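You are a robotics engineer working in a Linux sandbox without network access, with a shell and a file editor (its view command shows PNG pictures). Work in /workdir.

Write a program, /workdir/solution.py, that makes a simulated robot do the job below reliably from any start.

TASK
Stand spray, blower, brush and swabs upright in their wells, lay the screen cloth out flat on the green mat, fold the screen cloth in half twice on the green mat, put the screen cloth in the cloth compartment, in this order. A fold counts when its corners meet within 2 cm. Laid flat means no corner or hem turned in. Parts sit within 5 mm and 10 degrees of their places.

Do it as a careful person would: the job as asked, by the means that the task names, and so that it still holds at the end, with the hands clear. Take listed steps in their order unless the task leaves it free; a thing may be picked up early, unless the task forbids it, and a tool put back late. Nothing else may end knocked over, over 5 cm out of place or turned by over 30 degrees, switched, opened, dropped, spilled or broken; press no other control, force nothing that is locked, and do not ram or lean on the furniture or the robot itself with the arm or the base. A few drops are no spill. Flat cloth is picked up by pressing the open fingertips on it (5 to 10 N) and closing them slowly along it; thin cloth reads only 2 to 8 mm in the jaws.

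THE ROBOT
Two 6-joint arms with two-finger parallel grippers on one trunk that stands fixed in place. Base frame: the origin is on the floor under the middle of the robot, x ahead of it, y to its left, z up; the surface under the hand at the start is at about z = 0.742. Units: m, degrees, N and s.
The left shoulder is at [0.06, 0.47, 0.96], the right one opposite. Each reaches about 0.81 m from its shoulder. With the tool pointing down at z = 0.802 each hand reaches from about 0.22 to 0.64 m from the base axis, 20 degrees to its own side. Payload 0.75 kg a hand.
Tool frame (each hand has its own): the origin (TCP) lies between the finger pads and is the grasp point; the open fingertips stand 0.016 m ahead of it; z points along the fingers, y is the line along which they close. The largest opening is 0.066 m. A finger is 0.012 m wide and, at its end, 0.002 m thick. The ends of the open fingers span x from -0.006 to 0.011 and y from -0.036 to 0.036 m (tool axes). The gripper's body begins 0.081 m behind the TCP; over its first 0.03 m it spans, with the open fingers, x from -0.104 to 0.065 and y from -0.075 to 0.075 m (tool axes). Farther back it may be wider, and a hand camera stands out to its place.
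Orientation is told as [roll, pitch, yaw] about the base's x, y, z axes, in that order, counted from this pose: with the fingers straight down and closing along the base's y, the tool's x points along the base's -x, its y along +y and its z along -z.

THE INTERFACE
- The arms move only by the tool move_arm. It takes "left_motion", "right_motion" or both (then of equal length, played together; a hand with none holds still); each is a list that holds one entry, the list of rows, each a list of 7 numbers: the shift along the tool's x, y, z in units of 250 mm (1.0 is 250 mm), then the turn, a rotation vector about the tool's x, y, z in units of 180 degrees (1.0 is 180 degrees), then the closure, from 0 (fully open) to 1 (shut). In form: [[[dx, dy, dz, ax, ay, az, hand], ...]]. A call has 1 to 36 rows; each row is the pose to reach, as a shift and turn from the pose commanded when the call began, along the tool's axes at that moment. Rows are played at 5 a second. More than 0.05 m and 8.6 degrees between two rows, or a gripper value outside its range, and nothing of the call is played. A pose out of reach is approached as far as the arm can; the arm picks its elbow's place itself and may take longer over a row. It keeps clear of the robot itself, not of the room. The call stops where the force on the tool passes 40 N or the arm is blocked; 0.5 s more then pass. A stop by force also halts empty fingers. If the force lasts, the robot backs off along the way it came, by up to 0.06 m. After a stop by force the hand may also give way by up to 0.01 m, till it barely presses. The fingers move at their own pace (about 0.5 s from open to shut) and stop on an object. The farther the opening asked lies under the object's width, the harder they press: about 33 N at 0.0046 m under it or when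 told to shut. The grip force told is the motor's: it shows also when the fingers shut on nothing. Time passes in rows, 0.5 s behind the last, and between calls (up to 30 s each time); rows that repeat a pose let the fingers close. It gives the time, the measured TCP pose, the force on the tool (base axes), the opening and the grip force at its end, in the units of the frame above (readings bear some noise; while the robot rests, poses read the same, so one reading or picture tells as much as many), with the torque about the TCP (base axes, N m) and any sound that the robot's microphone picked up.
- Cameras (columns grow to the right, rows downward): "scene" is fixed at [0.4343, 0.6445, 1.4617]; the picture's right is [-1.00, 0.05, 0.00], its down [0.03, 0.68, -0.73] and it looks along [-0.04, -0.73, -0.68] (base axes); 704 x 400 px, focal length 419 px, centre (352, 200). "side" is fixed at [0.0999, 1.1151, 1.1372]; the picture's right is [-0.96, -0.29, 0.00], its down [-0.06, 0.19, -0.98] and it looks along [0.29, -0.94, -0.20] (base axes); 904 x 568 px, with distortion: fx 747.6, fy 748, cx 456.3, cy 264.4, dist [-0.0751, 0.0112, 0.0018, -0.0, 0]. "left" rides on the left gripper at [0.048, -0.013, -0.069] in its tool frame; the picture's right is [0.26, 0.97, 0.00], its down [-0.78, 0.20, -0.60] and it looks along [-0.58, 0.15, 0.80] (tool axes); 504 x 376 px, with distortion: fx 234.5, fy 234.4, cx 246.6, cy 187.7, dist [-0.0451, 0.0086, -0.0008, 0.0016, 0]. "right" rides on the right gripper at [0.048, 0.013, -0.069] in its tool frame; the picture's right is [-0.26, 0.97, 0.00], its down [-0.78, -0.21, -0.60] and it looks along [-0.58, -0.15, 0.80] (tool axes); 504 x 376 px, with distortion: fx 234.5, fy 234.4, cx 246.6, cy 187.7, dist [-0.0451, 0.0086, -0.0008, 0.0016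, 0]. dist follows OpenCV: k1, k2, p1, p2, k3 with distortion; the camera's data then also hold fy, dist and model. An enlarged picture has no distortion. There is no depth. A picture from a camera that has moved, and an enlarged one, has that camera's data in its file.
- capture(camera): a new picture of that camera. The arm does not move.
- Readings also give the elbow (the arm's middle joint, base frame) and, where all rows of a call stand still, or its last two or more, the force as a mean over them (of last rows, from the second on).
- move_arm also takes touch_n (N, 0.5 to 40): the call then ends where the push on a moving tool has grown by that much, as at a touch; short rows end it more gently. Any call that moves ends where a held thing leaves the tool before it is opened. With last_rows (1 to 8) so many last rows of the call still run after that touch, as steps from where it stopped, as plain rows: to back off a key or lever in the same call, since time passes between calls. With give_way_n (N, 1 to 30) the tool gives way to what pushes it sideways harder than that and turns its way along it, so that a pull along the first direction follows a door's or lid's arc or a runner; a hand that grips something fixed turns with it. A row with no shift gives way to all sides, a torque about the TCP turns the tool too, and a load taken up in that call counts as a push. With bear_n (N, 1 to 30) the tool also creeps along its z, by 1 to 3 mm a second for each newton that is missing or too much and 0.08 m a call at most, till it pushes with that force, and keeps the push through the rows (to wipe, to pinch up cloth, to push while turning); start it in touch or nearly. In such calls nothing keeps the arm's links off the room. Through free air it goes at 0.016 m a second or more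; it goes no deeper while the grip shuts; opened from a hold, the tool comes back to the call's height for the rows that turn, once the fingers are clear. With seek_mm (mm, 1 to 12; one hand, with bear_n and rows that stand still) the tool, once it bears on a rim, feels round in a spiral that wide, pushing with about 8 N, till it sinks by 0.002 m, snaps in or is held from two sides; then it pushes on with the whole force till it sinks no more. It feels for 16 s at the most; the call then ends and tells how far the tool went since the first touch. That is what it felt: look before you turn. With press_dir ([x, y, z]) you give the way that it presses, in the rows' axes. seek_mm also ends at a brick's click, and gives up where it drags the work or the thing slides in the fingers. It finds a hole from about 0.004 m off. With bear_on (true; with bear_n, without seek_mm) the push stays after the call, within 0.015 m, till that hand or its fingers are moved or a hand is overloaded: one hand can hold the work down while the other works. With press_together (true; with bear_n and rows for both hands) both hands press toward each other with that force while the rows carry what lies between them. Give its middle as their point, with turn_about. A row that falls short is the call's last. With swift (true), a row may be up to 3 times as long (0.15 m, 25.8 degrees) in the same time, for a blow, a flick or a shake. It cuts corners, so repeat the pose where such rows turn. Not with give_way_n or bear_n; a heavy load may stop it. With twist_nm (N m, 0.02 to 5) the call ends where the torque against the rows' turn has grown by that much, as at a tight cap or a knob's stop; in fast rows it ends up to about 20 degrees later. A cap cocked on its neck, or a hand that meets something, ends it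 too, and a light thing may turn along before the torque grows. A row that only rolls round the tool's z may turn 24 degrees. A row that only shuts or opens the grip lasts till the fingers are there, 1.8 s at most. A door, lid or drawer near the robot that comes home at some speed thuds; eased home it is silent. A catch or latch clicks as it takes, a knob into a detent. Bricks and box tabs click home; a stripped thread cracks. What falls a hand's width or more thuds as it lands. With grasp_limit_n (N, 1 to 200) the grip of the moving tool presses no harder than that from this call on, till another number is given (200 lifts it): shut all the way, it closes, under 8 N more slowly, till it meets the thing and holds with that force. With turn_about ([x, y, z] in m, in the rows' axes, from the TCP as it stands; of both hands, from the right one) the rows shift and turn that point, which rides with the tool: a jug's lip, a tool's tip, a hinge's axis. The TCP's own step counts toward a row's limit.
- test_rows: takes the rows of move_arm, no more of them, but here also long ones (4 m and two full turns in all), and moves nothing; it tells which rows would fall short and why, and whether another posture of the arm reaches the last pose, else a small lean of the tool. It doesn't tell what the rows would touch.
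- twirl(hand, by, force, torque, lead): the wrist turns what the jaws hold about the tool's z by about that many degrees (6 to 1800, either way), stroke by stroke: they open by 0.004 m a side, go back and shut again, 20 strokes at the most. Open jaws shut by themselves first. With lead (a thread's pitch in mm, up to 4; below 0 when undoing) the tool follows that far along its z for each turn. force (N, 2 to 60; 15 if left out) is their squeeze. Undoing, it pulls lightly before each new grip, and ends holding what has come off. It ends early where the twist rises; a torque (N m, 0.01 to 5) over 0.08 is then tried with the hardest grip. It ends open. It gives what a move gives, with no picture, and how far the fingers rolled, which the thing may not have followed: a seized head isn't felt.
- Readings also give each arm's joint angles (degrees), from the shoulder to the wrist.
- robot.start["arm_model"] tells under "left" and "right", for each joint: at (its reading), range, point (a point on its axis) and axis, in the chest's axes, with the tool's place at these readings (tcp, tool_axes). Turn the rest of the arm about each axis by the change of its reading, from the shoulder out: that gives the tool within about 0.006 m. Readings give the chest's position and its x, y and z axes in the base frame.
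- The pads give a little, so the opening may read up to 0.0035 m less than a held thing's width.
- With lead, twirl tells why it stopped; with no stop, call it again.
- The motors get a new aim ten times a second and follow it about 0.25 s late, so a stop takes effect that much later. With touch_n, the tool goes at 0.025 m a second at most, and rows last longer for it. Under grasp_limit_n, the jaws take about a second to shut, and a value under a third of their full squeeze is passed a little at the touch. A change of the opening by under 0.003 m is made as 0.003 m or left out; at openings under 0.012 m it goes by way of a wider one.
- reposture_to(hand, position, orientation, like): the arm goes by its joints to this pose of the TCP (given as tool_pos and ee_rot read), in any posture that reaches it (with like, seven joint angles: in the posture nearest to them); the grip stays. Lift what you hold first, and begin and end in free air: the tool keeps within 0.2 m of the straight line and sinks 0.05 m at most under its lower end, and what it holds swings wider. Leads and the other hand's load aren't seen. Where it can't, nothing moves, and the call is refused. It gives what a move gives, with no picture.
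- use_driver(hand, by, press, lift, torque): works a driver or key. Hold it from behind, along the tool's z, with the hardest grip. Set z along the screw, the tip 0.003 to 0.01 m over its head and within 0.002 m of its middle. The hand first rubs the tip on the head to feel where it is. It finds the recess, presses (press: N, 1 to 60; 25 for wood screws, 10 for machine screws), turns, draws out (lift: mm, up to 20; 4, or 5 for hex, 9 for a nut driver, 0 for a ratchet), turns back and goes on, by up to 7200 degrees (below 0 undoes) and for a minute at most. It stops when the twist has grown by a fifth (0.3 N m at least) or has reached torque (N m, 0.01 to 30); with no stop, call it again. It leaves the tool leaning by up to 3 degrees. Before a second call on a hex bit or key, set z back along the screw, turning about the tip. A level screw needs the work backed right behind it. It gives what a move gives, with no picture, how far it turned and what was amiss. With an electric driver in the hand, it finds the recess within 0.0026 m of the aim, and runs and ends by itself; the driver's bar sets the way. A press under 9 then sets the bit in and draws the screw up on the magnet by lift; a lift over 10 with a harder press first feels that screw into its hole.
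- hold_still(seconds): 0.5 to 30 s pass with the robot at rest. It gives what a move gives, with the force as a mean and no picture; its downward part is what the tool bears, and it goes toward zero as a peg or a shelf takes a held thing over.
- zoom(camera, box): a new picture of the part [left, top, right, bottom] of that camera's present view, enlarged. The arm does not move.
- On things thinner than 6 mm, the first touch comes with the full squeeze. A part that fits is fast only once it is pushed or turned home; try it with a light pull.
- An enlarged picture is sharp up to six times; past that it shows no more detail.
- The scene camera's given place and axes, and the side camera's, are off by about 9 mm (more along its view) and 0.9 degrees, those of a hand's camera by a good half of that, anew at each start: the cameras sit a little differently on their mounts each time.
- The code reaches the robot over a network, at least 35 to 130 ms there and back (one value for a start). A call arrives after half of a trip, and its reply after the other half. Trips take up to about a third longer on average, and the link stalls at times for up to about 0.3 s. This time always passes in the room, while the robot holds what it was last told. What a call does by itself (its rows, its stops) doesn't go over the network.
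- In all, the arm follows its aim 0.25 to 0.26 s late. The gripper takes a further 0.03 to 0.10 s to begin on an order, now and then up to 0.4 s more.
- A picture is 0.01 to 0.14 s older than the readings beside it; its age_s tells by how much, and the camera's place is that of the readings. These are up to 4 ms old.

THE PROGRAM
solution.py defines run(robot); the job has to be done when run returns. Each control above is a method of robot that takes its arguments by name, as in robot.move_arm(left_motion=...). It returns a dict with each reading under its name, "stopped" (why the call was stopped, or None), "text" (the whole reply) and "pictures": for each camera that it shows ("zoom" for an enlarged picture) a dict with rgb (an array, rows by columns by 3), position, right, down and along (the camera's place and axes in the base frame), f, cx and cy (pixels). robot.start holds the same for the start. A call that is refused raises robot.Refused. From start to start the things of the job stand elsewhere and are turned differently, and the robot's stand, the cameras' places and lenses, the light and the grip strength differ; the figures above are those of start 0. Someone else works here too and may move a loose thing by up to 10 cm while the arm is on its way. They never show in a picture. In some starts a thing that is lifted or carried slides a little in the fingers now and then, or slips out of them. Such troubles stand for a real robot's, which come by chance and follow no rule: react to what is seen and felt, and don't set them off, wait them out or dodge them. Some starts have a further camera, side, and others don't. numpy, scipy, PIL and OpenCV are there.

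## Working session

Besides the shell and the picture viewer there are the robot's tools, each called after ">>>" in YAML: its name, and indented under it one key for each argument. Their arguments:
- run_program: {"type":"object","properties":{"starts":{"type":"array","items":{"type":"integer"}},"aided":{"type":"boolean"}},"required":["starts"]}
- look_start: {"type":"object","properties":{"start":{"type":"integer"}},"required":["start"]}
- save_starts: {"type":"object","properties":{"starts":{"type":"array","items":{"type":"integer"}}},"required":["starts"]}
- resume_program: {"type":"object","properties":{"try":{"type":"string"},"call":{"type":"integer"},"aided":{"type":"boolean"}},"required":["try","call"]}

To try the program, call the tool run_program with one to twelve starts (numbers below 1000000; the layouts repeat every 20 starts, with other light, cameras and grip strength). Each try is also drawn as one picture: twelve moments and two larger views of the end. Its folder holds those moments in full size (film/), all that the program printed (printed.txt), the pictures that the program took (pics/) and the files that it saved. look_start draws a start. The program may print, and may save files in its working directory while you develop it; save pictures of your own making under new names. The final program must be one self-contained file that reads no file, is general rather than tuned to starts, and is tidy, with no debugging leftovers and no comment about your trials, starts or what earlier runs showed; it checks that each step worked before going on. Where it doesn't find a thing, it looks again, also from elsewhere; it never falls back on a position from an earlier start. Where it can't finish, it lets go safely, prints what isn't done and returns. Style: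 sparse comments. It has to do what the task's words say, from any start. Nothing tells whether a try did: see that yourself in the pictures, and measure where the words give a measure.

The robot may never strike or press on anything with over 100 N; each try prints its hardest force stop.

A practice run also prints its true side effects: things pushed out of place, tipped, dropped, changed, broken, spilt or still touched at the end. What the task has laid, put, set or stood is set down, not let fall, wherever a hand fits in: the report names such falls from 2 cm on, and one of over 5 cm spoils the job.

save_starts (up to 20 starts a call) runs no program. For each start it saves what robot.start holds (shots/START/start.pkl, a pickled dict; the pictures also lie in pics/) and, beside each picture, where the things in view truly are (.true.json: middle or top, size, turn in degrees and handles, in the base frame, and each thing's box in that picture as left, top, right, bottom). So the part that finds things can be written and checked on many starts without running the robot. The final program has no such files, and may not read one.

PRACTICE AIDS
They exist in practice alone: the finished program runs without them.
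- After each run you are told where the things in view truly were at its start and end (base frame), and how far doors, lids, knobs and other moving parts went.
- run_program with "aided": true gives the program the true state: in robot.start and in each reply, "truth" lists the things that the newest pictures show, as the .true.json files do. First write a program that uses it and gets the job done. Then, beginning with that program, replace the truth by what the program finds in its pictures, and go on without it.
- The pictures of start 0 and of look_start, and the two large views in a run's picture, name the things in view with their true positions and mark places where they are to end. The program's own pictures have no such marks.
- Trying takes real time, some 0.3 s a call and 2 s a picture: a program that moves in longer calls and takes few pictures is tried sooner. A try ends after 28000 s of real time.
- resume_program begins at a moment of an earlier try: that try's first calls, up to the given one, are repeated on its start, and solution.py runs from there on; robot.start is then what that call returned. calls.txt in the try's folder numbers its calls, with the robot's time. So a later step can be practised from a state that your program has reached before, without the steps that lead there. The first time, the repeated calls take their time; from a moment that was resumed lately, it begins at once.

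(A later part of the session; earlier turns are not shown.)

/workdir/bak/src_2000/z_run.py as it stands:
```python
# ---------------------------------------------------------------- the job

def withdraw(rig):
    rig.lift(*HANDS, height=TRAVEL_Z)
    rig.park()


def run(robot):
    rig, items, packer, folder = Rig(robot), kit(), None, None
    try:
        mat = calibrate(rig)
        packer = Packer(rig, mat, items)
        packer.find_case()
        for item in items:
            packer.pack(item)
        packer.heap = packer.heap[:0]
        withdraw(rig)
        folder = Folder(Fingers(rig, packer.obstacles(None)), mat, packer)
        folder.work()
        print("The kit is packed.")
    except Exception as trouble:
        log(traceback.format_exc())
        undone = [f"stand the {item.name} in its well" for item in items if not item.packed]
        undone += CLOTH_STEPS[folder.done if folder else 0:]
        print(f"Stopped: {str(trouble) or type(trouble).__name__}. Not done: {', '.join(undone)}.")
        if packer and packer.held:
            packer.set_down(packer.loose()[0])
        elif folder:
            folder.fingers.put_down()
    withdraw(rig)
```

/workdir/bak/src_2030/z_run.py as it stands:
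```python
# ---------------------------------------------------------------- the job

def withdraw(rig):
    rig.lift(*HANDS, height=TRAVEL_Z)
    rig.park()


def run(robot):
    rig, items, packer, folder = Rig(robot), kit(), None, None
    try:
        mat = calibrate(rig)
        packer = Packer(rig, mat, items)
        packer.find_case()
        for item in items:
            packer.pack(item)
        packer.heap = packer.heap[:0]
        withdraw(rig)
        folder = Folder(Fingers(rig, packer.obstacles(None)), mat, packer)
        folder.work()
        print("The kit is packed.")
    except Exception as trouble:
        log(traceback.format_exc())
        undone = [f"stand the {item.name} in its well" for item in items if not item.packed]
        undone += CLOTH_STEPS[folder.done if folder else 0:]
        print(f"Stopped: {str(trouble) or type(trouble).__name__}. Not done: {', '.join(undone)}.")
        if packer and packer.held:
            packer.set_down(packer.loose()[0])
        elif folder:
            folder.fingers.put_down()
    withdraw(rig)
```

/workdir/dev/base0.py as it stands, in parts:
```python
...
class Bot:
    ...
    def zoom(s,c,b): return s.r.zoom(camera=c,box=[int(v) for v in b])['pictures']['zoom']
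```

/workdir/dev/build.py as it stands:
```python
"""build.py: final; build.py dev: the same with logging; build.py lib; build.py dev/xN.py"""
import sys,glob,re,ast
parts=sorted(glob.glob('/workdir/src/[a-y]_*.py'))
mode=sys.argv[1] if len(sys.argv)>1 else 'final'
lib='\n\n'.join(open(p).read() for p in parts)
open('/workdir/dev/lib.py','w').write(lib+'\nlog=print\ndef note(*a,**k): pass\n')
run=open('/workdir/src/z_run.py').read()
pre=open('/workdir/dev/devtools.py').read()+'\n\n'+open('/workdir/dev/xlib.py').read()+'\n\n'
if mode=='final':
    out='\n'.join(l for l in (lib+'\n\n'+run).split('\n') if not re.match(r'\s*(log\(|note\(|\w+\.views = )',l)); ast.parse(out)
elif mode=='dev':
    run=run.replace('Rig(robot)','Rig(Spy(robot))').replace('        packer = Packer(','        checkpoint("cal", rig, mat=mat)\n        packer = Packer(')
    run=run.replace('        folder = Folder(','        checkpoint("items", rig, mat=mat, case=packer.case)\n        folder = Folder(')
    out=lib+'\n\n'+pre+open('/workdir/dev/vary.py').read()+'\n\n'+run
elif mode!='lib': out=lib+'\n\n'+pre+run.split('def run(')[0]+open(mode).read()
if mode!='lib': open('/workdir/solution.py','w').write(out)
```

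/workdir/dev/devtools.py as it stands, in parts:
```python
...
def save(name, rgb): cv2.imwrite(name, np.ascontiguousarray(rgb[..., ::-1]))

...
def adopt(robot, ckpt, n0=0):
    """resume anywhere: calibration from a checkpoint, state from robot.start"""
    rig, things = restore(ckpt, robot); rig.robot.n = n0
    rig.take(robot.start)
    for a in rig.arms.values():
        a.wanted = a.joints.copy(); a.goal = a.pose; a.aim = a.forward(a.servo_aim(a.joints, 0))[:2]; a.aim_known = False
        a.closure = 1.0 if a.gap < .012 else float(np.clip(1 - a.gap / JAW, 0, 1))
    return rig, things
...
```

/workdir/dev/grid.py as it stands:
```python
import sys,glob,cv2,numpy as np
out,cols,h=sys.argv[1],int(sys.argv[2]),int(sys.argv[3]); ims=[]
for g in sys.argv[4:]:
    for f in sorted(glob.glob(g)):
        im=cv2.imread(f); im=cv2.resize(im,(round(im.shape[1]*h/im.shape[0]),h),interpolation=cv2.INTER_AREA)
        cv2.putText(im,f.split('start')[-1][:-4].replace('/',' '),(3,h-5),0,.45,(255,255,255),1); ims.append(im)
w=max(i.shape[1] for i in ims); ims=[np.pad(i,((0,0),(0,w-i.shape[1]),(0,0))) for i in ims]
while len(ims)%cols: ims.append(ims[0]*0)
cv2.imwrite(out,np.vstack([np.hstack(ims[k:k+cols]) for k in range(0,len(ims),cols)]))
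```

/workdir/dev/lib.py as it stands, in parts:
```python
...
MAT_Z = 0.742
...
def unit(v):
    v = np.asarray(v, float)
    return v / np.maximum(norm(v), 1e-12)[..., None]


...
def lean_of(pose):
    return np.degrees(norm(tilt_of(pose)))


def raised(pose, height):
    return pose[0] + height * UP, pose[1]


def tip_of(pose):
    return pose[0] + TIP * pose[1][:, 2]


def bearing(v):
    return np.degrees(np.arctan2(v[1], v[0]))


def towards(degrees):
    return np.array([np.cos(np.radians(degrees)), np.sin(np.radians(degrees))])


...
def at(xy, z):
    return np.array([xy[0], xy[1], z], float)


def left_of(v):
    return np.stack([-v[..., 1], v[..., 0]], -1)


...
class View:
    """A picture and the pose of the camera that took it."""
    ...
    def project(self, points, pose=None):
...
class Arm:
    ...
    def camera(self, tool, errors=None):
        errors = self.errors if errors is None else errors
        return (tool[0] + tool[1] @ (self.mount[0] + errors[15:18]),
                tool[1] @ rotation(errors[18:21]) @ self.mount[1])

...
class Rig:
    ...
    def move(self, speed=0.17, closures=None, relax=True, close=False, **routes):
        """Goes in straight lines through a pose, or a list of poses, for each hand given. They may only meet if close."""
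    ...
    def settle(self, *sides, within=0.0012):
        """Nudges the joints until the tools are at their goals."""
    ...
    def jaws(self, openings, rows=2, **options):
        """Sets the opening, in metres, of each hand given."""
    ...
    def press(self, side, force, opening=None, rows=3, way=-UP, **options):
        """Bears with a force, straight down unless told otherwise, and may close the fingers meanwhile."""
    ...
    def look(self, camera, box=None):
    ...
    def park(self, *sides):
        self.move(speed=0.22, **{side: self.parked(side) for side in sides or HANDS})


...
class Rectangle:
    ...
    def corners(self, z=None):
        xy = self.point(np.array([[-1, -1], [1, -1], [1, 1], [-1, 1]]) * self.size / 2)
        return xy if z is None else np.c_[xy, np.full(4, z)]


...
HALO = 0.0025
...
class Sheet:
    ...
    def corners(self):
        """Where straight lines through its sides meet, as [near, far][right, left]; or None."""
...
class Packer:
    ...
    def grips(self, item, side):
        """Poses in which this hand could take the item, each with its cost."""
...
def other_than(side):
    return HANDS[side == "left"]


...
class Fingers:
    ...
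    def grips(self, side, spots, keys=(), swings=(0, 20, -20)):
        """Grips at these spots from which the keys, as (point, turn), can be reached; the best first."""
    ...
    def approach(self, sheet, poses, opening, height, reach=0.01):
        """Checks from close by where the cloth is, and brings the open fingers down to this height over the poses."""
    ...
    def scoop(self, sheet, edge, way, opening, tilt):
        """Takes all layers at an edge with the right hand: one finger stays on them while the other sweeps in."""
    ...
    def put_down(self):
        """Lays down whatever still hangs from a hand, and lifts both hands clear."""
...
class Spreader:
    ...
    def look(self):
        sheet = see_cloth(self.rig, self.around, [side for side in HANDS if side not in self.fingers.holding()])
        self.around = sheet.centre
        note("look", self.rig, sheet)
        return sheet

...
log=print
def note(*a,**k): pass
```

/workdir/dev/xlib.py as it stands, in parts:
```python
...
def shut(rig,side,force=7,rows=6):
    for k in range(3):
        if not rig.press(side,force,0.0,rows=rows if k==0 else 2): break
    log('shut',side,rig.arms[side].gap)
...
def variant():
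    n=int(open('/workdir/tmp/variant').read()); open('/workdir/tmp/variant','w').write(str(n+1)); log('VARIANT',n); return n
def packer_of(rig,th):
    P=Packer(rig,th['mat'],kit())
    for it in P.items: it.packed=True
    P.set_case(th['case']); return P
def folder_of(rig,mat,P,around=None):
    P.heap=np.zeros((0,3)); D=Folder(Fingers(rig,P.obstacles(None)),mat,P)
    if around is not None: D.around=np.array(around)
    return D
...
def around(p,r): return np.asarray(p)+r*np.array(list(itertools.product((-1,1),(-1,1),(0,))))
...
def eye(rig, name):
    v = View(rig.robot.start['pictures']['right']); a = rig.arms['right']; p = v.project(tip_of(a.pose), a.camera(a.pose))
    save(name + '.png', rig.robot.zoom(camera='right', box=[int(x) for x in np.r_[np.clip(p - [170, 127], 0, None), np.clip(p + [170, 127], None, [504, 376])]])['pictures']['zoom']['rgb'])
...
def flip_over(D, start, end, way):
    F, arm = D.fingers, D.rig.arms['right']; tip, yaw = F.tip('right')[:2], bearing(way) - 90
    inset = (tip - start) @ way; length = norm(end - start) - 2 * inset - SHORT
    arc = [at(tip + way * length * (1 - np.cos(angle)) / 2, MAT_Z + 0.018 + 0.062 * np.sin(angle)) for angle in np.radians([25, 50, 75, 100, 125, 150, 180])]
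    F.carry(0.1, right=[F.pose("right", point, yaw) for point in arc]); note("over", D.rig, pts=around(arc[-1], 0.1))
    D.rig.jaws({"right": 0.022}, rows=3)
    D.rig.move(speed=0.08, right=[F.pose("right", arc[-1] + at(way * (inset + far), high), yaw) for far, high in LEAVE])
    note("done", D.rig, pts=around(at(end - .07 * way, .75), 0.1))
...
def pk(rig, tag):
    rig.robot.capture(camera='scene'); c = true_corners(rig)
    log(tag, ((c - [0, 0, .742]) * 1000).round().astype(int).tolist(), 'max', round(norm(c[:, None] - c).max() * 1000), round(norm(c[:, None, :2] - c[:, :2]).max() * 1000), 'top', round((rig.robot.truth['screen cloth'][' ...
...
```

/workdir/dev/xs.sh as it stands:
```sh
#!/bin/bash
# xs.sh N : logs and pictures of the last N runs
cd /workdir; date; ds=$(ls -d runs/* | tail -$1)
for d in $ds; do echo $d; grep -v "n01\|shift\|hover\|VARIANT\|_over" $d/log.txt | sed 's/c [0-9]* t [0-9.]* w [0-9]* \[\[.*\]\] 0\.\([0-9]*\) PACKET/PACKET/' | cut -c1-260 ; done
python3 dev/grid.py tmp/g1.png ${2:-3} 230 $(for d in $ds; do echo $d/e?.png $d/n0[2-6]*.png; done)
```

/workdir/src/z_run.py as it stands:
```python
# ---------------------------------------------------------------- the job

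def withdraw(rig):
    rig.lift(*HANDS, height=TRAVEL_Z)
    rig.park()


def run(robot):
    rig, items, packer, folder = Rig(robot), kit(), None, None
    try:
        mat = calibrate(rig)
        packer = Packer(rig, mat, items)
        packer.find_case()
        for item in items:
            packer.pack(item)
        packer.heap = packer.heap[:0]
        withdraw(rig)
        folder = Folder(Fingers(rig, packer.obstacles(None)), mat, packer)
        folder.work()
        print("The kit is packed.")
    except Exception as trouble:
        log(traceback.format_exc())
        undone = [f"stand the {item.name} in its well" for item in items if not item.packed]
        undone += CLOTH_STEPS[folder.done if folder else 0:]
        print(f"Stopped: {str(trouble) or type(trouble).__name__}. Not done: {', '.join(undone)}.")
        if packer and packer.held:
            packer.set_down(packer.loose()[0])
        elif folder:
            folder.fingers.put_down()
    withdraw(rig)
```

View /workdir/tmp/g1.png

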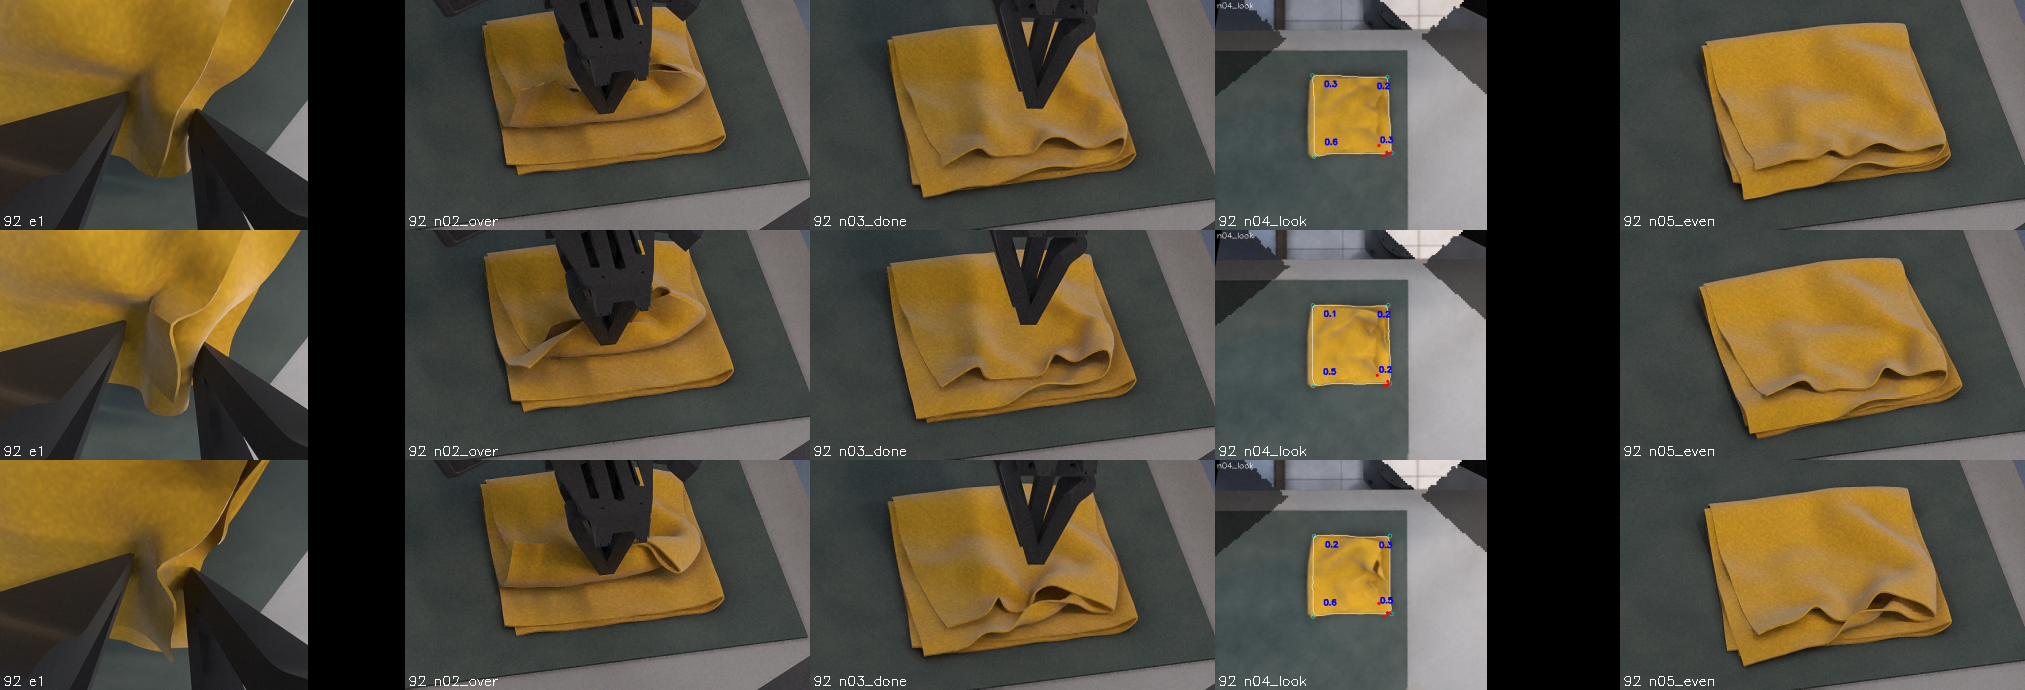

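```bash
cd /workdir; python3 dev/sm.py runs/082_* | grep -A0 "^[0-9_]\|PK\|STRIP" | sed 's/^\(.\{0,4\}\) .*p[0-9].*$/\1/' | cut -c1-170
```

```text
84
--
   n47 c360 .52 STRIP 5,6 S5.4@24 
   n50 c380 .27 PK17 [[1,4,14],[-5,-6,1],[-1,-4,2],[4,7,5]] S9.0@20 
   n57 c402 .26 PK17 [[6,-10,12],[-4,2,3],[-2,4,4],[-1,5,9]] The kit is packed.
85
--
   n47 c373 .52 STRIP 6,28 S5.1@27 ! 
   n50 c393 .26 PK49 [[-7,-8,47],[13,2,2],[13,3,9],[-19,2,5]] S9.1@21 
   n57 c413 .26 PK15 [[0,-8,16],[0,1,4],[1,2,9],[-2,5,10]] The kit is packed.
86
--
   n48 c389 .51 STRIP 1,13 S2.6@22 
   n51 c411 .28 PK29 [[4,-9,1],[-12,4,15],[4,17,1],[4,-12,4]] S8.3@22 
   n58 c437 .26 PK21 [[4,0,3],[-8,-7,19],[0,9,12],[4,-3,8]] The kit is packed.
87
--
   n46 c345 .52 STRIP 4,9 S6.8@26 
   n49 c365 .27 PK16 [[0,-6,3],[2,6,13],[1,3,13],[-2,-4,1]] S8.2@22 
   n56 c384 .26 PK16 [[-2,2,6],[-2,3,15],[6,-9,8],[-3,5,3]] The kit is packed.
88
--
   n51 c435 .51 STRIP 4,11 S3.2@26 
   n54 c455 .28 PK29 [[3,16,2],[1,-14,3],[2,-10,1],[-5,7,10]] S3.8@24 
   n61 c477 .25 PK24 [[1,14,10],[2,-10,5],[1,-3,3],[-3,-2,12]] The kit is packed.
89
--
   n52 c481 .5 STRIP 3,17 S4.0@24 
   n55 c502 .28 PK28 [[-6,11,15],[6,-11,1],[5,-9,2],[-4,9,16]] S2.4@24 
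   n62 c525 .28 PK24 [[4,-7,21],[2,-3,3],[3,-4,5],[-8,14,15]] 
  
90
--
   n50 c388 .51 STRIP 11,24 S3.2@26 
   n53 c408 .27 PK42 [[1,-2,6],[5,19,1],[1,4,1],[-6,-22,1]] S4.8@24 
   n60 c427 .27 PK17 [[5,-2,6],[6,8,3],[-6,-1,3],[-5,-6,3]] The kit is packed.
91
--
   n48 c343 .52 STRIP 5,17 S4.4@28 
   n51 c363 .26 PK13 [[-3,2,13],[4,4,1],[1,-3,2],[-2,-4,1]] S7.8@21 
   n58 c382 .26 PK15 [[3,-10,11],[2,5,6],[-2,3,5],[-3,3,3]] The kit is packed.
92
--
   n50 c395 .53 STRIP 6,9 S2.6@26 ! 
   n53 c417 .28 PK33 [[-7,-3,1],[2,-8,6],[4,22,1],[0,-11,1]] S3.9@24 
   n60 c436 .27 PK47 [[-5,5,3],[9,-20,9],[-4,25,3],[1,-9,5]] The kit is packed.
93 LOST:check_grip LOST:step LOST:step LOST:step LOST:step LOST:step LOST:step LOST:step LOST:step LOST:step LOST:step LOST:step Stopped: the blower co
94
--
   n50 c418 .52 STRIP 7,16 S6.8@25 
   n53 c441 .26 PK13 [[3,-1,2],[-1,1,2],[1,2,13],[-3,-4,1]] BLOCKED ! LOST:approach>shift_in BLOCKED ! BLOCKED 
   n54 c467 .26 PK13 [[3,-1,2],[-1,1,2],[1,2,13],[-3,-4,1]] BLOCKED LOST:approach>shift_in 
   n55 c479 .26 PK13 [[3,-1,2],[-1,1,2],[1,2,13],[-3,-4,1]] S9.2@21 
   n62 c499 .26 PK17 [[0,4,4],[0,3,6],[4,-9,13],[-5,2,3]] The kit is packed.
95
--
   n47 c376 .52 STRIP 5,13 S3.1@24 ! FORCE 
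   n50 c402 .28 PK23 [[-5,1,12],[3,14,1],[3,-5,2],[0,-9,1]] BLOCKED ! BLOCKED BLOCKED ! S2.9@35 
   n57 c440 .26 PK16 [[-3,-3,13],[1,10,3],[2,-4,4],[-1,-2,3]] The kit is packed.
```

```bash
cd /workdir; for d in runs/082_*; do echo $d; grep -h "PACKET\|^scooped\|STRIP" $d/log.txt | sed 's/ c [0-9]* t [0-9.]* w [0-9]* \[\[.*\]\] 0\.[0-9]* \(PACKET\|STRIP\)/ \1/' | sed 's/\[0.0[0-9]*, .*//' | uniq -f1 | cut -c1-130 | tail -7; done
```

```text
runs/082_start84
n48_scooped STRIP [5, 1, 2]=5 [6, 3, 5]=8 
n49_over PACKET max 59 [[-5, -26, 14], [1, 25, 1], [5, 26, 2], [-1, -24, 33]] top 34 
n50_look PACKET max 17 [[1, 4, 14], [-5, -6, 1], [-1, -4, 2], [4, 7, 5]] top 20 
scooped 0.009 0.020250166316165028
n51_scooped PACKET max 16 [[3, -1, 12], [-5, -5, 1], [-1, -4, 2], [3, 8, 6]] top 28 
n52_inside PACKET max 17 [[6, -10, 12], [-4, 2, 3], [-2, 4, 4], [-1, 5, 9]] top 34 
n57_stowed PACKET max 17 [[6, -10, 12], [-4, 2, 3], [-2, 4, 4], [-1, 5, 9]] top 24 
runs/082_start85
scooped 0.0051 0.027036177043593648
n49_over PACKET max 57 [[-4, -36, 18], [14, 16, 2], [15, 16, 8], [-25, 5, 13]] top 38 
n50_look PACKET max 49 [[-7, -8, 47], [13, 2, 2], [13, 3, 9], [-19, 2, 5]] top 47 
scooped 0.0091 0.02167057283941416
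n51_scooped PACKET max 44 [[-5, -5, 43], [12, 2, 2], [12, 2, 9], [-19, 0, 4]] top 43 
n52_inside PACKET max 15 [[0, -8, 16], [0, 1, 4], [1, 2, 9], [-2, 5, 10]] top 33 
n57_stowed PACKET max 15 [[0, -8, 16], [0, 1, 4], [1, 2, 9], [-2, 5, 10]] top 23 
runs/082_start86
n49_scooped STRIP [11, 1, 0]=11 [-1, -8, 12]=14 
n50_over PACKET max 60 [[14, 26, 1], [-19, -22, 16], [-8, -26, 14], [13, 21, 11]] top 34 
n51_look PACKET max 29 [[4, -9, 1], [-12, 4, 15], [4, 17, 1], [4, -12, 4]] top 28 
scooped 0.0083 0.022921020502143803
n52_scooped PACKET max 27 [[5, -7, 1], [-13, 2, 17], [3, 16, 1], [6, -11, 5]] top 30 
n53_inside PACKET max 21 [[4, 0, 3], [-8, -7, 19], [-1, 9, 12], [4, -3, 8]] top 30 
n58_stowed PACKET max 21 [[4, 0, 3], [-8, -7, 19], [0, 9, 12], [4, -3, 8]] top 28 
runs/082_start87
n47_scooped STRIP [1, -3, 2]=3 [6, 6, 9]=12 
n48_over PACKET max 64 [[7, 26, 3], [-1, -24, 31], [-10, -32, 14], [5, 29, 1]] top 40 
n49_look PACKET max 16 [[0, -6, 3], [2, 6, 13], [1, 3, 13], [-2, -4, 1]] top 21 
scooped 0.0082 0.022594553640091903
n50_scooped PACKET max 17 [[-2, -6, 3], [1, 7, 14], [3, 1, 10], [-4, -2, 1]] top 28 
n51_inside PACKET max 16 [[-2, 2, 6], [-2, 3, 15], [6, -9, 8], [-3, 5, 3]] top 34 
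n56_stowed PACKET max 16 [[-2, 2, 6], [-2, 3, 15], [6, -9, 8], [-3, 5, 3]] top 26 
runs/082_start88
n52_scooped STRIP [-3, -5, 9]=10 [21, -9, 19]=29 
n53_over PACKET max 44 [[3, 4, 43], [4, 1, 9], [6, 5, 1], [-13, -9, 39]] top 43 
n54_look PACKET max 29 [[3, 16, 2], [1, -14, 3], [2, -10, 1], [-5, 7, 10]] top 18 
scooped 0.0038 0.024439865984524387
n55_scooped PACKET max 30 [[2, 16, 2], [1, -14, 3], [1, -9, 1], [-4, 6, 10]] top 33 
n56_inside PACKET max 25 [[0, 15, 10], [1, -10, 5], [0, -3, 3], [-2, -2, 12]] top 36 
n61_stowed PACKET max 24 [[1, 14, 10], [2, -10, 5], [1, -3, 3], [-3, -2, 12]] top 35 
runs/082_start89
n53_scooped STRIP [-1, 1, 2]=2 [11, 14, 4]=18 
n54_over PACKET max 57 [[-18, -24, 25], [15, 16, 3], [15, 19, 5], [-12, -12, 34]] top 48 
n55_look PACKET max 28 [[-6, 11, 15], [6, -11, 1], [5, -9, 2], [-4, 9, 16]] top 21 
scooped 0.0024 0.024071065113802175
n56_scooped PACKET max 25 [[-3, 4, 17], [3, -9, 1], [4, -7, 2], [-5, 12, 13]] top 31 
n57_inside PACKET max 24 [[3, -8, 21], [2, -4, 3], [3, -4, 5], [-7, 15, 16]] top 32 
n62_stowed PACKET max 24 [[4, -7, 21], [2, -3, 3], [3, -4, 5], [-8, 14, 15]] top 28 
runs/082_start90
n51_scooped STRIP [8, 12, 11]=18 [6, 22, 2]=22 
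n52_over PACKET max 48 [[0, -12, 21], [-8, 7, 46], [6, 15, 6], [1, -10, 1]] top 46 
n53_look PACKET max 42 [[1, -2, 6], [5, 19, 1], [1, 4, 1], [-6, -22, 1]] top 28 
scooped 0.0048 0.0247525241527967
n54_scooped PACKET max 44 [[4, 6, 3], [6, 17, 1], [-1, 1, 1], [-9, -25, 1]] top 41 
n55_inside PACKET max 17 [[5, -2, 6], [6, 8, 3], [-6, -1, 3], [-5, -6, 3]] top 45 
n60_stowed PACKET max 17 [[5, -2, 6], [6, 8, 3], [-6, -1, 3], [-5, -6, 3]] top 31 
runs/082_start91
n49_scooped STRIP [3, 1, 4]=5 [12, 9, 16]=21 
n50_over PACKET max 60 [[-7, -31, 7], [-4, -22, 36], [7, 27, 3], [5, 26, 1]] top 44 
n51_look PACKET max 13 [[-3, 2, 13], [4, 4, 1], [1, -3, 2], [-2, -4, 1]] top 21 
scooped 0.0078 0.02199913400066977
n52_scooped PACKET max 13 [[-2, 0, 12], [3, 5, 1], [1, -2, 2], [-2, -3, 1]] top 27 
n53_inside PACKET max 15 [[3, -10, 11], [2, 5, 6], [-2, 3, 5], [-3, 3, 3]] top 33 
n58_stowed PACKET max 15 [[3, -10, 11], [2, 5, 6], [-2, 3, 5], [-3, 3, 3]] top 23 
runs/082_start92
n51_scooped STRIP [8, -8, 5]=12 [10, -1, 20]=22 
n52_over PACKET max 44 [[-5, 4, 1], [3, -4, 19], [1, 5, 45], [2, -4, 6]] top 50 
n53_look PACKET max 33 [[-7, -3, 1], [2, -8, 6], [4, 22, 1], [0, -11, 1]] top 28 
scooped 0.0039 0.024739052533492255
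n54_scooped PACKET max 33 [[-7, -3, 1], [4, -9, 6], [3, 23, 1], [0, -10, 1]] top 38 
n55_inside PACKET max 47 [[-5, 5, 3], [9, -21, 9], [-4, 24, 3], [1, -8, 5]] top 42 
n60_stowed PACKET max 47 [[-5, 5, 3], [9, -20, 9], [-4, 25, 3], [1, -9, 5]] top 33 
runs/082_start93
runs/082_start94
n51_scooped STRIP [5, 3, 3]=6 [7, 11, 13]=18 
n52_over PACKET max 57 [[6, 26, 4], [-2, -19, 34], [-5, -30, 14], [1, 23, 1]] top 48 
n53_look PACKET max 13 [[3, -1, 2], [-1, 1, 2], [1, 2, 13], [-3, -4, 1]] top 24 
scooped 0.0092 0.021489415015240376
n56_scooped PACKET max 11 [[3, 0, 2], [0, 2, 2], [0, 1, 12], [-3, -2, 1]] top 27 
n57_inside PACKET max 18 [[0, 4, 4], [0, 3, 6], [4, -10, 13], [-5, 2, 3]] top 32 
n62_stowed PACKET max 17 [[0, 4, 4], [0, 3, 6], [4, -9, 13], [-5, 2, 3]] top 26 
runs/082_start95
n48_scooped STRIP [3, 3, 1]=4 [7, 10, 16]=20 
n49_over PACKET max 53 [[-12, -26, 39], [-5, 17, 30], [10, 7, 2], [7, 3, 1]] top 40 
n50_look PACKET max 23 [[-5, 1, 12], [3, 14, 1], [3, -5, 2], [0, -9, 1]] top 24 
scooped 0.0029 0.035401311058559634
n51_scooped PACKET max 24 [[-5, 3, 10], [2, 14, 1], [3, -5, 2], [1, -10, 1]] top 37 
n52_inside PACKET max 16 [[-2, -2, 13], [2, 10, 3], [2, -5, 4], [-1, -3, 3]] top 41 
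n57_stowed PACKET max 16 [[-3, -3, 13], [1, 10, 3], [2, -4, 4], [-1, -2, 3]] top 32 
```

```bash
cd /workdir; cat >> dev/xlib.py <<'EOF'
def eye2(rig, side, name):
    a = rig.arms[side]; v = View(rig.robot.start['pictures'][side]); p = v.project(tip_of(a.pose), a.camera(a.pose))
    save(name + '.png', rig.robot.zoom(camera=side, box=[int(x) for x in np.r_[np.clip(p - [170, 127], 0, None), np.clip(p + [170, 127], None, [504, 376])]])['pictures']['zoom']['rgb'])
def pull_top(D, end, way, back=.045, op=.03, pull=.02, dx=.015, hover=None, lift=.012):
    F, rig = D.fingers, D.rig
    spot = end - back * way - dx * left_of(way)
    side, g = min(((s, g) for s in ('right',) for g in F.grips(s, [(0, spot, way)], (), (0,))), key=lambda p: p[1].cost); a = rig.arms[side]
    log('pull', side, lean_of(g.pose)); rig.park(other_than(side))
    if hover:
        F.approach(None, {side: g.pose}, op, hover); rig.settle(side); rig.jaws({side: 0.0}, rows=5)
    else:
        F.approach(None, {side: raised(g.pose, .004)}, op, .004); rig.press(side, 5, bear_on=True); shut(rig, side, 5)
    log('gap', a.gap); eye2(rig, side, 'e1'); pk(rig, 'pinched'); p = a.goal; z = MAT_Z + lift - tip_of(p)[2]
    rig.move(speed=.05, **{side: [raised(p, z), (p[0] + at(way * pull, z), p[1])]}); pk(rig, 'pulled'); note('pulled', rig, pts=around(at(end - .07 * way, .75), 0.1))
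    rig.jaws({side: op}, rows=3); rig.move(speed=.06, **{side: [raised(a.goal, .004), raised(a.goal, .08)]}); note('even', rig, pts=around(at(end - .07 * way, .75), 0.1)); pk(rig, 'evened')
EOF
cat > dev/x42.py <<'EOF'
def run(robot):
  global SHORT
  try:
    rig, th = adopt(robot, '/workdir/runs/082_start92/items.ckpt', 395); mat = th['mat']; P = packer_of(rig, th)
    D = folder_of(rig, mat, P, (.40, -.09)); v = variant(); F = D.fingers; a = rig.arms['right']
    strip = D.look(); start, end = strip.corners().mean(0); way = unit(end - start); rig.park('left'); edge = start + HALO * way
    SHORT = .018
    F.scoop(strip, edge, towards(bearing(way) + [0, 0, 20, -20][v]), .036, 3); eye(rig, 'e0')
    flip_over(D, start, end, way); F.put_down(); pk(rig, 'flipped'); D.around = end - .07 * way
    if v < 2: pull_top(D, end, way, **[dict(back=.055, op=.032), dict(back=.028, op=.04, hover=.008, lift=.016, dx=0)][v])
  except Exception: log(traceback.format_exc())
EOF
echo 0 > tmp/variant; python3 dev/build.py dev/x42.py
```

```text
(no output)
```

>>> resume_program:
  try: "082_start92"
  call: 395
  aided: true

```text
start 92: the program ran to its end; ended at 741 s after 40 calls; force stops 0; side effects: none; picture: runs/110_start92/film.png
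truly, at the start (base frame, m): spray bottle middle [0.671, 0.18, 0.799], turned -5.0 degrees; air blower middle [0.531, 0.235, 0.802], turned -98.0 degrees; dust brush middle [0.54, 0.17, 0.795], turned -102.0 degrees; swab tube middle [0.41, 0.357, 0.784], turned 119.0 degrees; screen cloth middle [0.33, 0.152, 0.759], its own corners [[0.305, 0.256, 0.741], [0.335, 0.163, 0.741], [0.421, 0.034, 0.743], [0.272, 0.184, 0.772]], 20% lying open; green mat top [0.46, -0.12, 0.742], turned 90.0 degrees; cloth compartment top [0.386, -0.455, 0.744], turned -90.0 degrees; sound lead middle [0.376, 0.575, 0.743]; video plug middle [0.511, 0.671, 0.746], turned -90.0 degrees; sound plug middle [0.513, 0.604, 0.745], turned -90.0 degrees; sound plug middle [0.513, 0.546, 0.745], turned -90.0 degrees; network lead middle [0.376, 0.45, 0.743]; network plug middle [0.512, 0.479, 0.747], turned -90.0 degrees; network plug middle [0.512, 0.421, 0.747], turned -90.0 degrees
truly, at the end (base frame, m): spray bottle middle [0.523, -0.38, 0.803], turned -52.0 degrees; air blower middle [0.523, -0.436, 0.806], turned -113.0 degrees; dust brush middle [0.522, -0.489, 0.799], turned -120.0 degrees; swab tube middle [0.523, -0.533, 0.788], turned 78.0 degrees; screen cloth middle [0.392, -0.025, 0.748], its own corners [[0.46, 0.044, 0.743], [0.445, 0.045, 0.753], [0.461, 0.05, 0.747], [0.466, 0.037, 0.747]], 26% lying open; green mat top [0.46, -0.12, 0.742], turned 90.0 degrees; cloth compartment top [0.386, -0.455, 0.744], turned -90.0 degrees; sound lead middle [0.376, 0.575, 0.743]; network lead middle [0.376, 0.45, 0.743]; sound plug middle [0.513, 0.546, 0.745], turned -90.0 degrees; network plug middle [0.512, 0.479, 0.747], turned -90.0 degrees; sound plug middle [0.513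, 0.604, 0.745], turned -90.0 degrees; network plug middle [0.512, 0.421, 0.747], turned -90.0 degrees; video plug middle [0.511, 0.671, 0.746], turned -90.0 degrees
```

>>> resume_program:
  try: "082_start92"
  call: 395
  aided: true

```text
start 92: the program ran to its end; ended at 733 s after 34 calls; force stops 0; side effects: none; picture: runs/111_start92/film.png
truly, at the start (base frame, m): spray bottle middle [0.671, 0.18, 0.799], turned -5.0 degrees; air blower middle [0.531, 0.235, 0.802], turned -98.0 degrees; dust brush middle [0.54, 0.17, 0.795], turned -102.0 degrees; swab tube middle [0.41, 0.357, 0.784], turned 119.0 degrees; screen cloth middle [0.33, 0.152, 0.759], its own corners [[0.305, 0.256, 0.741], [0.335, 0.163, 0.741], [0.421, 0.034, 0.743], [0.272, 0.184, 0.772]], 20% lying open; green mat top [0.46, -0.12, 0.742], turned 90.0 degrees; cloth compartment top [0.386, -0.455, 0.744], turned -90.0 degrees; sound lead middle [0.376, 0.575, 0.743]; video plug middle [0.511, 0.671, 0.746], turned -90.0 degrees; sound plug middle [0.513, 0.604, 0.745], turned -90.0 degrees; sound plug middle [0.513, 0.546, 0.745], turned -90.0 degrees; network lead middle [0.376, 0.45, 0.743]; network plug middle [0.512, 0.479, 0.747], turned -90.0 degrees; network plug middle [0.512, 0.421, 0.747], turned -90.0 degrees
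truly, at the end (base frame, m): spray bottle middle [0.523, -0.38, 0.803], turned -52.0 degrees; air blower middle [0.523, -0.436, 0.806], turned -113.0 degrees; dust brush middle [0.522, -0.489, 0.799], turned -120.0 degrees; swab tube middle [0.523, -0.533, 0.788], turned 78.0 degrees; screen cloth middle [0.395, -0.029, 0.747], its own corners [[0.459, 0.046, 0.743], [0.467, 0.025, 0.753], [0.466, 0.045, 0.747], [0.466, 0.039, 0.745]], 27% lying open; green mat top [0.46, -0.12, 0.742], turned 90.0 degrees; cloth compartment top [0.386, -0.455, 0.744], turned -90.0 degrees; sound lead middle [0.376, 0.575, 0.743]; network lead middle [0.376, 0.45, 0.743]; sound plug middle [0.513, 0.546, 0.745], turned -90.0 degrees; network plug middle [0.512, 0.479, 0.747], turned -90.0 degrees; sound plug middle [0.513, 0.604, 0.745], turned -90.0 degrees; network plug middle [0.512, 0.421, 0.747], turned -90.0 degrees; video plug middle [0.511, 0.671, 0.746], turned -90.0 degrees
```

>>> resume_program:
  try: "082_start92"
  call: 395
  aided: true

```text
start 92: the program ran to its end; ended at 722 s after 23 calls; force stops 0; side effects: none; picture: runs/112_start92/film.png
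truly, at the start (base frame, m): spray bottle middle [0.671, 0.18, 0.799], turned -5.0 degrees; air blower middle [0.531, 0.235, 0.802], turned -98.0 degrees; dust brush middle [0.54, 0.17, 0.795], turned -102.0 degrees; swab tube middle [0.41, 0.357, 0.784], turned 119.0 degrees; screen cloth middle [0.33, 0.152, 0.759], its own corners [[0.305, 0.256, 0.741], [0.335, 0.163, 0.741], [0.421, 0.034, 0.743], [0.272, 0.184, 0.772]], 20% lying open; green mat top [0.46, -0.12, 0.742], turned 90.0 degrees; cloth compartment top [0.386, -0.455, 0.744], turned -90.0 degrees; sound lead middle [0.376, 0.575, 0.743]; video plug middle [0.511, 0.671, 0.746], turned -90.0 degrees; sound plug middle [0.513, 0.604, 0.745], turned -90.0 degrees; sound plug middle [0.513, 0.546, 0.745], turned -90.0 degrees; network lead middle [0.376, 0.45, 0.743]; network plug middle [0.512, 0.479, 0.747], turned -90.0 degrees; network plug middle [0.512, 0.421, 0.747], turned -90.0 degrees
truly, at the end (base frame, m): spray bottle middle [0.523, -0.38, 0.803], turned -52.0 degrees; air blower middle [0.523, -0.436, 0.806], turned -113.0 degrees; dust brush middle [0.522, -0.489, 0.799], turned -120.0 degrees; swab tube middle [0.523, -0.533, 0.788], turned 78.0 degrees; screen cloth middle [0.393, -0.025, 0.748], its own corners [[0.458, 0.046, 0.743], [0.449, 0.037, 0.765], [0.461, 0.055, 0.747], [0.465, 0.039, 0.746]], 27% lying open; green mat top [0.46, -0.12, 0.742], turned 90.0 degrees; cloth compartment top [0.386, -0.455, 0.744], turned -90.0 degrees; sound lead middle [0.376, 0.575, 0.743]; network lead middle [0.376, 0.45, 0.743]; sound plug middle [0.513, 0.546, 0.745], turned -90.0 degrees; network plug middle [0.512, 0.479, 0.747], turned -90.0 degrees; sound plug middle [0.513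, 0.604, 0.745], turned -90.0 degrees; network plug middle [0.512, 0.421, 0.747], turned -90.0 degrees; video plug middle [0.511, 0.671, 0.746], turned -90.0 degrees
```

>>> resume_program:
  try: "082_start92"
  call: 395
  aided: true

```text
start 92: the program ran to its end; ended at 718 s after 23 calls; force stops 0; side effects: none; picture: runs/113_start92/film.png
truly, at the start (base frame, m): spray bottle middle [0.671, 0.18, 0.799], turned -5.0 degrees; air blower middle [0.531, 0.235, 0.802], turned -98.0 degrees; dust brush middle [0.54, 0.17, 0.795], turned -102.0 degrees; swab tube middle [0.41, 0.357, 0.784], turned 119.0 degrees; screen cloth middle [0.33, 0.152, 0.759], its own corners [[0.305, 0.256, 0.741], [0.335, 0.163, 0.741], [0.421, 0.034, 0.743], [0.272, 0.184, 0.772]], 20% lying open; green mat top [0.46, -0.12, 0.742], turned 90.0 degrees; cloth compartment top [0.386, -0.455, 0.744], turned -90.0 degrees; sound lead middle [0.376, 0.575, 0.743]; video plug middle [0.511, 0.671, 0.746], turned -90.0 degrees; sound plug middle [0.513, 0.604, 0.745], turned -90.0 degrees; sound plug middle [0.513, 0.546, 0.745], turned -90.0 degrees; network lead middle [0.376, 0.45, 0.743]; network plug middle [0.512, 0.479, 0.747], turned -90.0 degrees; network plug middle [0.512, 0.421, 0.747], turned -90.0 degrees
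truly, at the end (base frame, m): spray bottle middle [0.523, -0.38, 0.803], turned -52.0 degrees; air blower middle [0.523, -0.436, 0.806], turned -113.0 degrees; dust brush middle [0.522, -0.489, 0.799], turned -120.0 degrees; swab tube middle [0.523, -0.533, 0.788], turned 78.0 degrees; screen cloth middle [0.4, -0.049, 0.748], its own corners [[0.46, 0.049, 0.743], [0.489, -0.157, 0.743], [0.448, 0.053, 0.745], [0.467, 0.04, 0.747]], 35% lying open; green mat top [0.46, -0.12, 0.742], turned 90.0 degrees; cloth compartment top [0.386, -0.455, 0.744], turned -90.0 degrees; sound lead middle [0.376, 0.575, 0.743]; network lead middle [0.376, 0.45, 0.743]; sound plug middle [0.513, 0.546, 0.745], turned -90.0 degrees; network plug middle [0.512, 0.479, 0.747], turned -90.0 degrees; sound plug middle [0.513, 0.604, 0.745], turned -90.0 degrees; network plug middle [0.512, 0.421, 0.747], turned -90.0 degrees; video plug middle [0.511, 0.671, 0.746], turned -90.0 degrees
```

```bash
cd /workdir; dev/xs.sh 4 6
```

```text
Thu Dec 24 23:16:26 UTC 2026
runs/110_start92
scooped 0.0029 0.026476250669050697
n03_done PACKET max 31 [[2, 5, 1], [-12, -16, 14], [2, 12, 5], [8, -2, 4]] top 24 [0.066, 0.0216] 
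flipped [[460, 44, 1], [446, 23, 14], [460, 50, 5], [466, 37, 4]] max 32 30 top 24
pull right 0.0
shut right 0.0021
gap 0.0021
pinched [[460, 44, 1], [443, 24, 6], [460, 50, 8], [466, 37, 5]] max 31 31 top 30
pulled [[460, 44, 1], [435, 50, 11], [461, 50, 5], [466, 37, 4]] max 34 34 top 33
n04_pulled PACKET max 34 [[5, -1, 1], [-21, 5, 11], [6, 5, 5], [11, -8, 4]] top 33 [0.066, 0.002] 
n05_even PACKET max 23 [[2, 0, 1], [-13, 1, 11], [3, 6, 5], [8, -7, 5]] top 25 [0.066, 0.0321] 
evened [[460, 44, 1], [445, 45, 11], [461, 50, 5], [466, 37, 5]] max 23 22 top 25
runs/111_start92
scooped 0.0025 0.02547625388974776
n03_done PACKET max 24 [[-6, 7, 1], [3, -14, 11], [2, 6, 5], [2, 0, 3]] top 24 [0.066, 0.0224] 
flipped [[459, 46, 1], [467, 25, 11], [466, 45, 5], [466, 39, 3]] max 25 22 top 24
pull right 1.9999999999999996
Traceback (most recent call last):
  File "solution.py", line 2489, in run
  File "solution.py", line 2465, in pull_top
  File "solution.py", line 1740, in approach
    raise Lost
<run_path>.Lost

runs/112_start92
scooped 0.0042 0.026108483971828213
n03_done PACKET max 28 [[0, 2, 1], [-9, -7, 23], [3, 11, 5], [7, -5, 4]] top 28 [0.066, 0.0224] 
flipped [[458, 46, 1], [449, 37, 23], [461, 55, 5], [465, 39, 4]] max 28 22 top 28
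runs/113_start92
scooped 0.0023 0.028947995135314618
n03_done c 415 t 715.8 w 51 [[0.46, 0.049, 0.743], [0.489, -0.157, 0.743], [0.448, 0.053, 0.745], [0.467, 0.04, 0.747]] 0.35  [0.066, 0.0218] 
flipped [[460, 49, 1], [489, -157, 1], [448, 53, 3], [467, 40, 5]] max 214 214 top 34
```

View /workdir/tmp/g1.png

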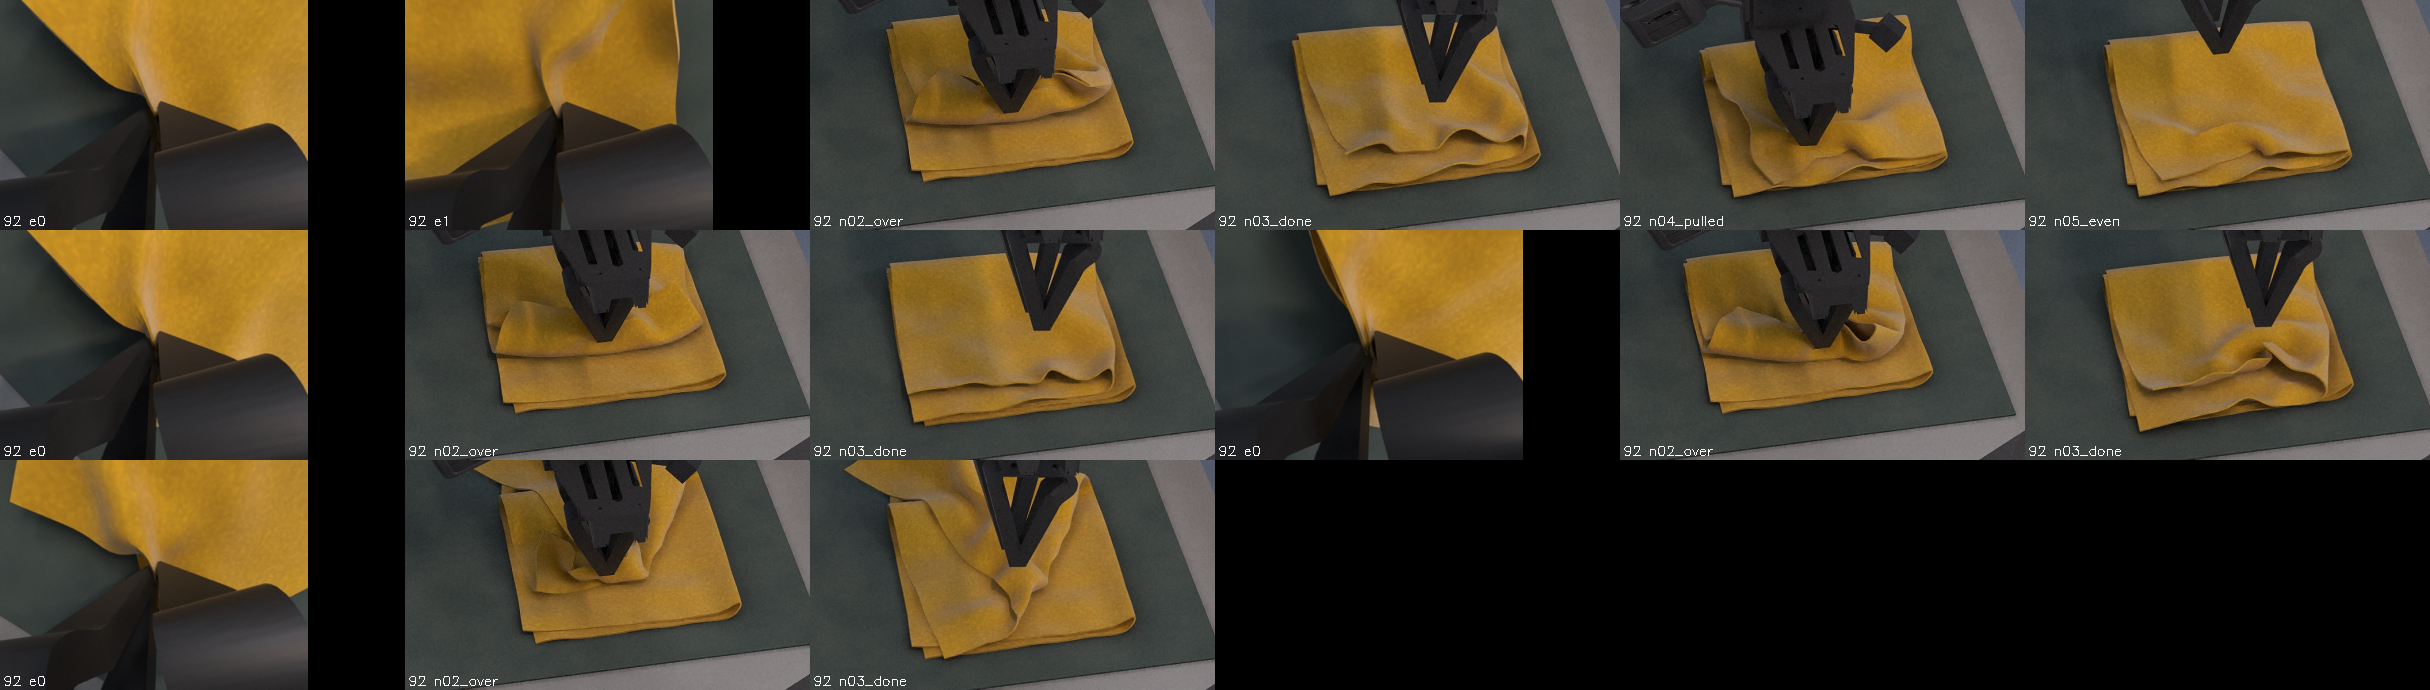

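```bash
cd /workdir; sed -n 1734,1748p solution.py; cat runs/111_start92/log.txt | cut -c1-200 | tail -12; tail -8 runs/111_start92/calls.txt | cut -c1-300
```

```text
        if sheet:
            poses = {side: (pose[0] + at(sheet.shift_in(rig.look(side), tip_of(pose)[:2], reach), 0), pose[1])
                     for side, pose in poses.items()}
        stopped = rig.move(speed=0.14, **{side: raised(pose, height + 0.02) for side, pose in poses.items()})
        rig.settle(*poses, within=0.0015)
        if stopped or any(norm(self.arms[side].pose[0] - self.arms[side].goal[0]) > 0.008 for side in poses):
            raise Lost
        rig.move(speed=0.06, relax=False, **{side: raised(pose, height) for side, pose in poses.items()})

    def pinch(self, sheet, grips, opening=PINCH, height=0.002, tries=3):
        """Presses the open fingertips on the cloth and closes them. A hand that misses tries again farther in."""
        self.misses += 1
        for attempt in range(tries):
            self.approach(sheet, {side: (grip.pose[0] + at(grip.way, 0) * 0.004 * attempt, grip.pose[1])
                                  for side, grip in grips.items()}, opening, height, 0.03 if attempt else 0.01)
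pull right 1.9999999999999996
Traceback (most recent call last):
  File "solution.py", line 2489, in run
    if v < 2: pull_top(D, end, way, **[dict(back=.055, op=.032), dict(back=.028, op=.04, hover=.008, lift=.016, dx=0)][v])
              ~~~~~~~~^^^^^^^^^^^^^^^^^^^^^^^^^^^^^^^^^^^^^^^^^^^^^^^^^^^^^^^^^^^^^^^^^^^^^^^^^^^^^^^^^^^^^^^^^^^^^^^^^^^^
  File "solution.py", line 2465, in pull_top
    F.approach(None, {side: g.pose}, op, hover); rig.settle(side); rig.jaws({side: 0.0}, rows=5)
    ~~~~~~~~~~^^^^^^^^^^^^^^^^^^^^^^^^^^^^^^^^^
  File "solution.py", line 1740, in approach
    raise Lost
<run_path>.Lost

422 721.8 s capture
423 723.2 s move_arm
424 724.9 s move_arm
425 726.9 s move_arm
426 728.3 s move_arm
427 729.6 s move_arm
428 731.2 s move_arm
429 732.6 s move_arm
```

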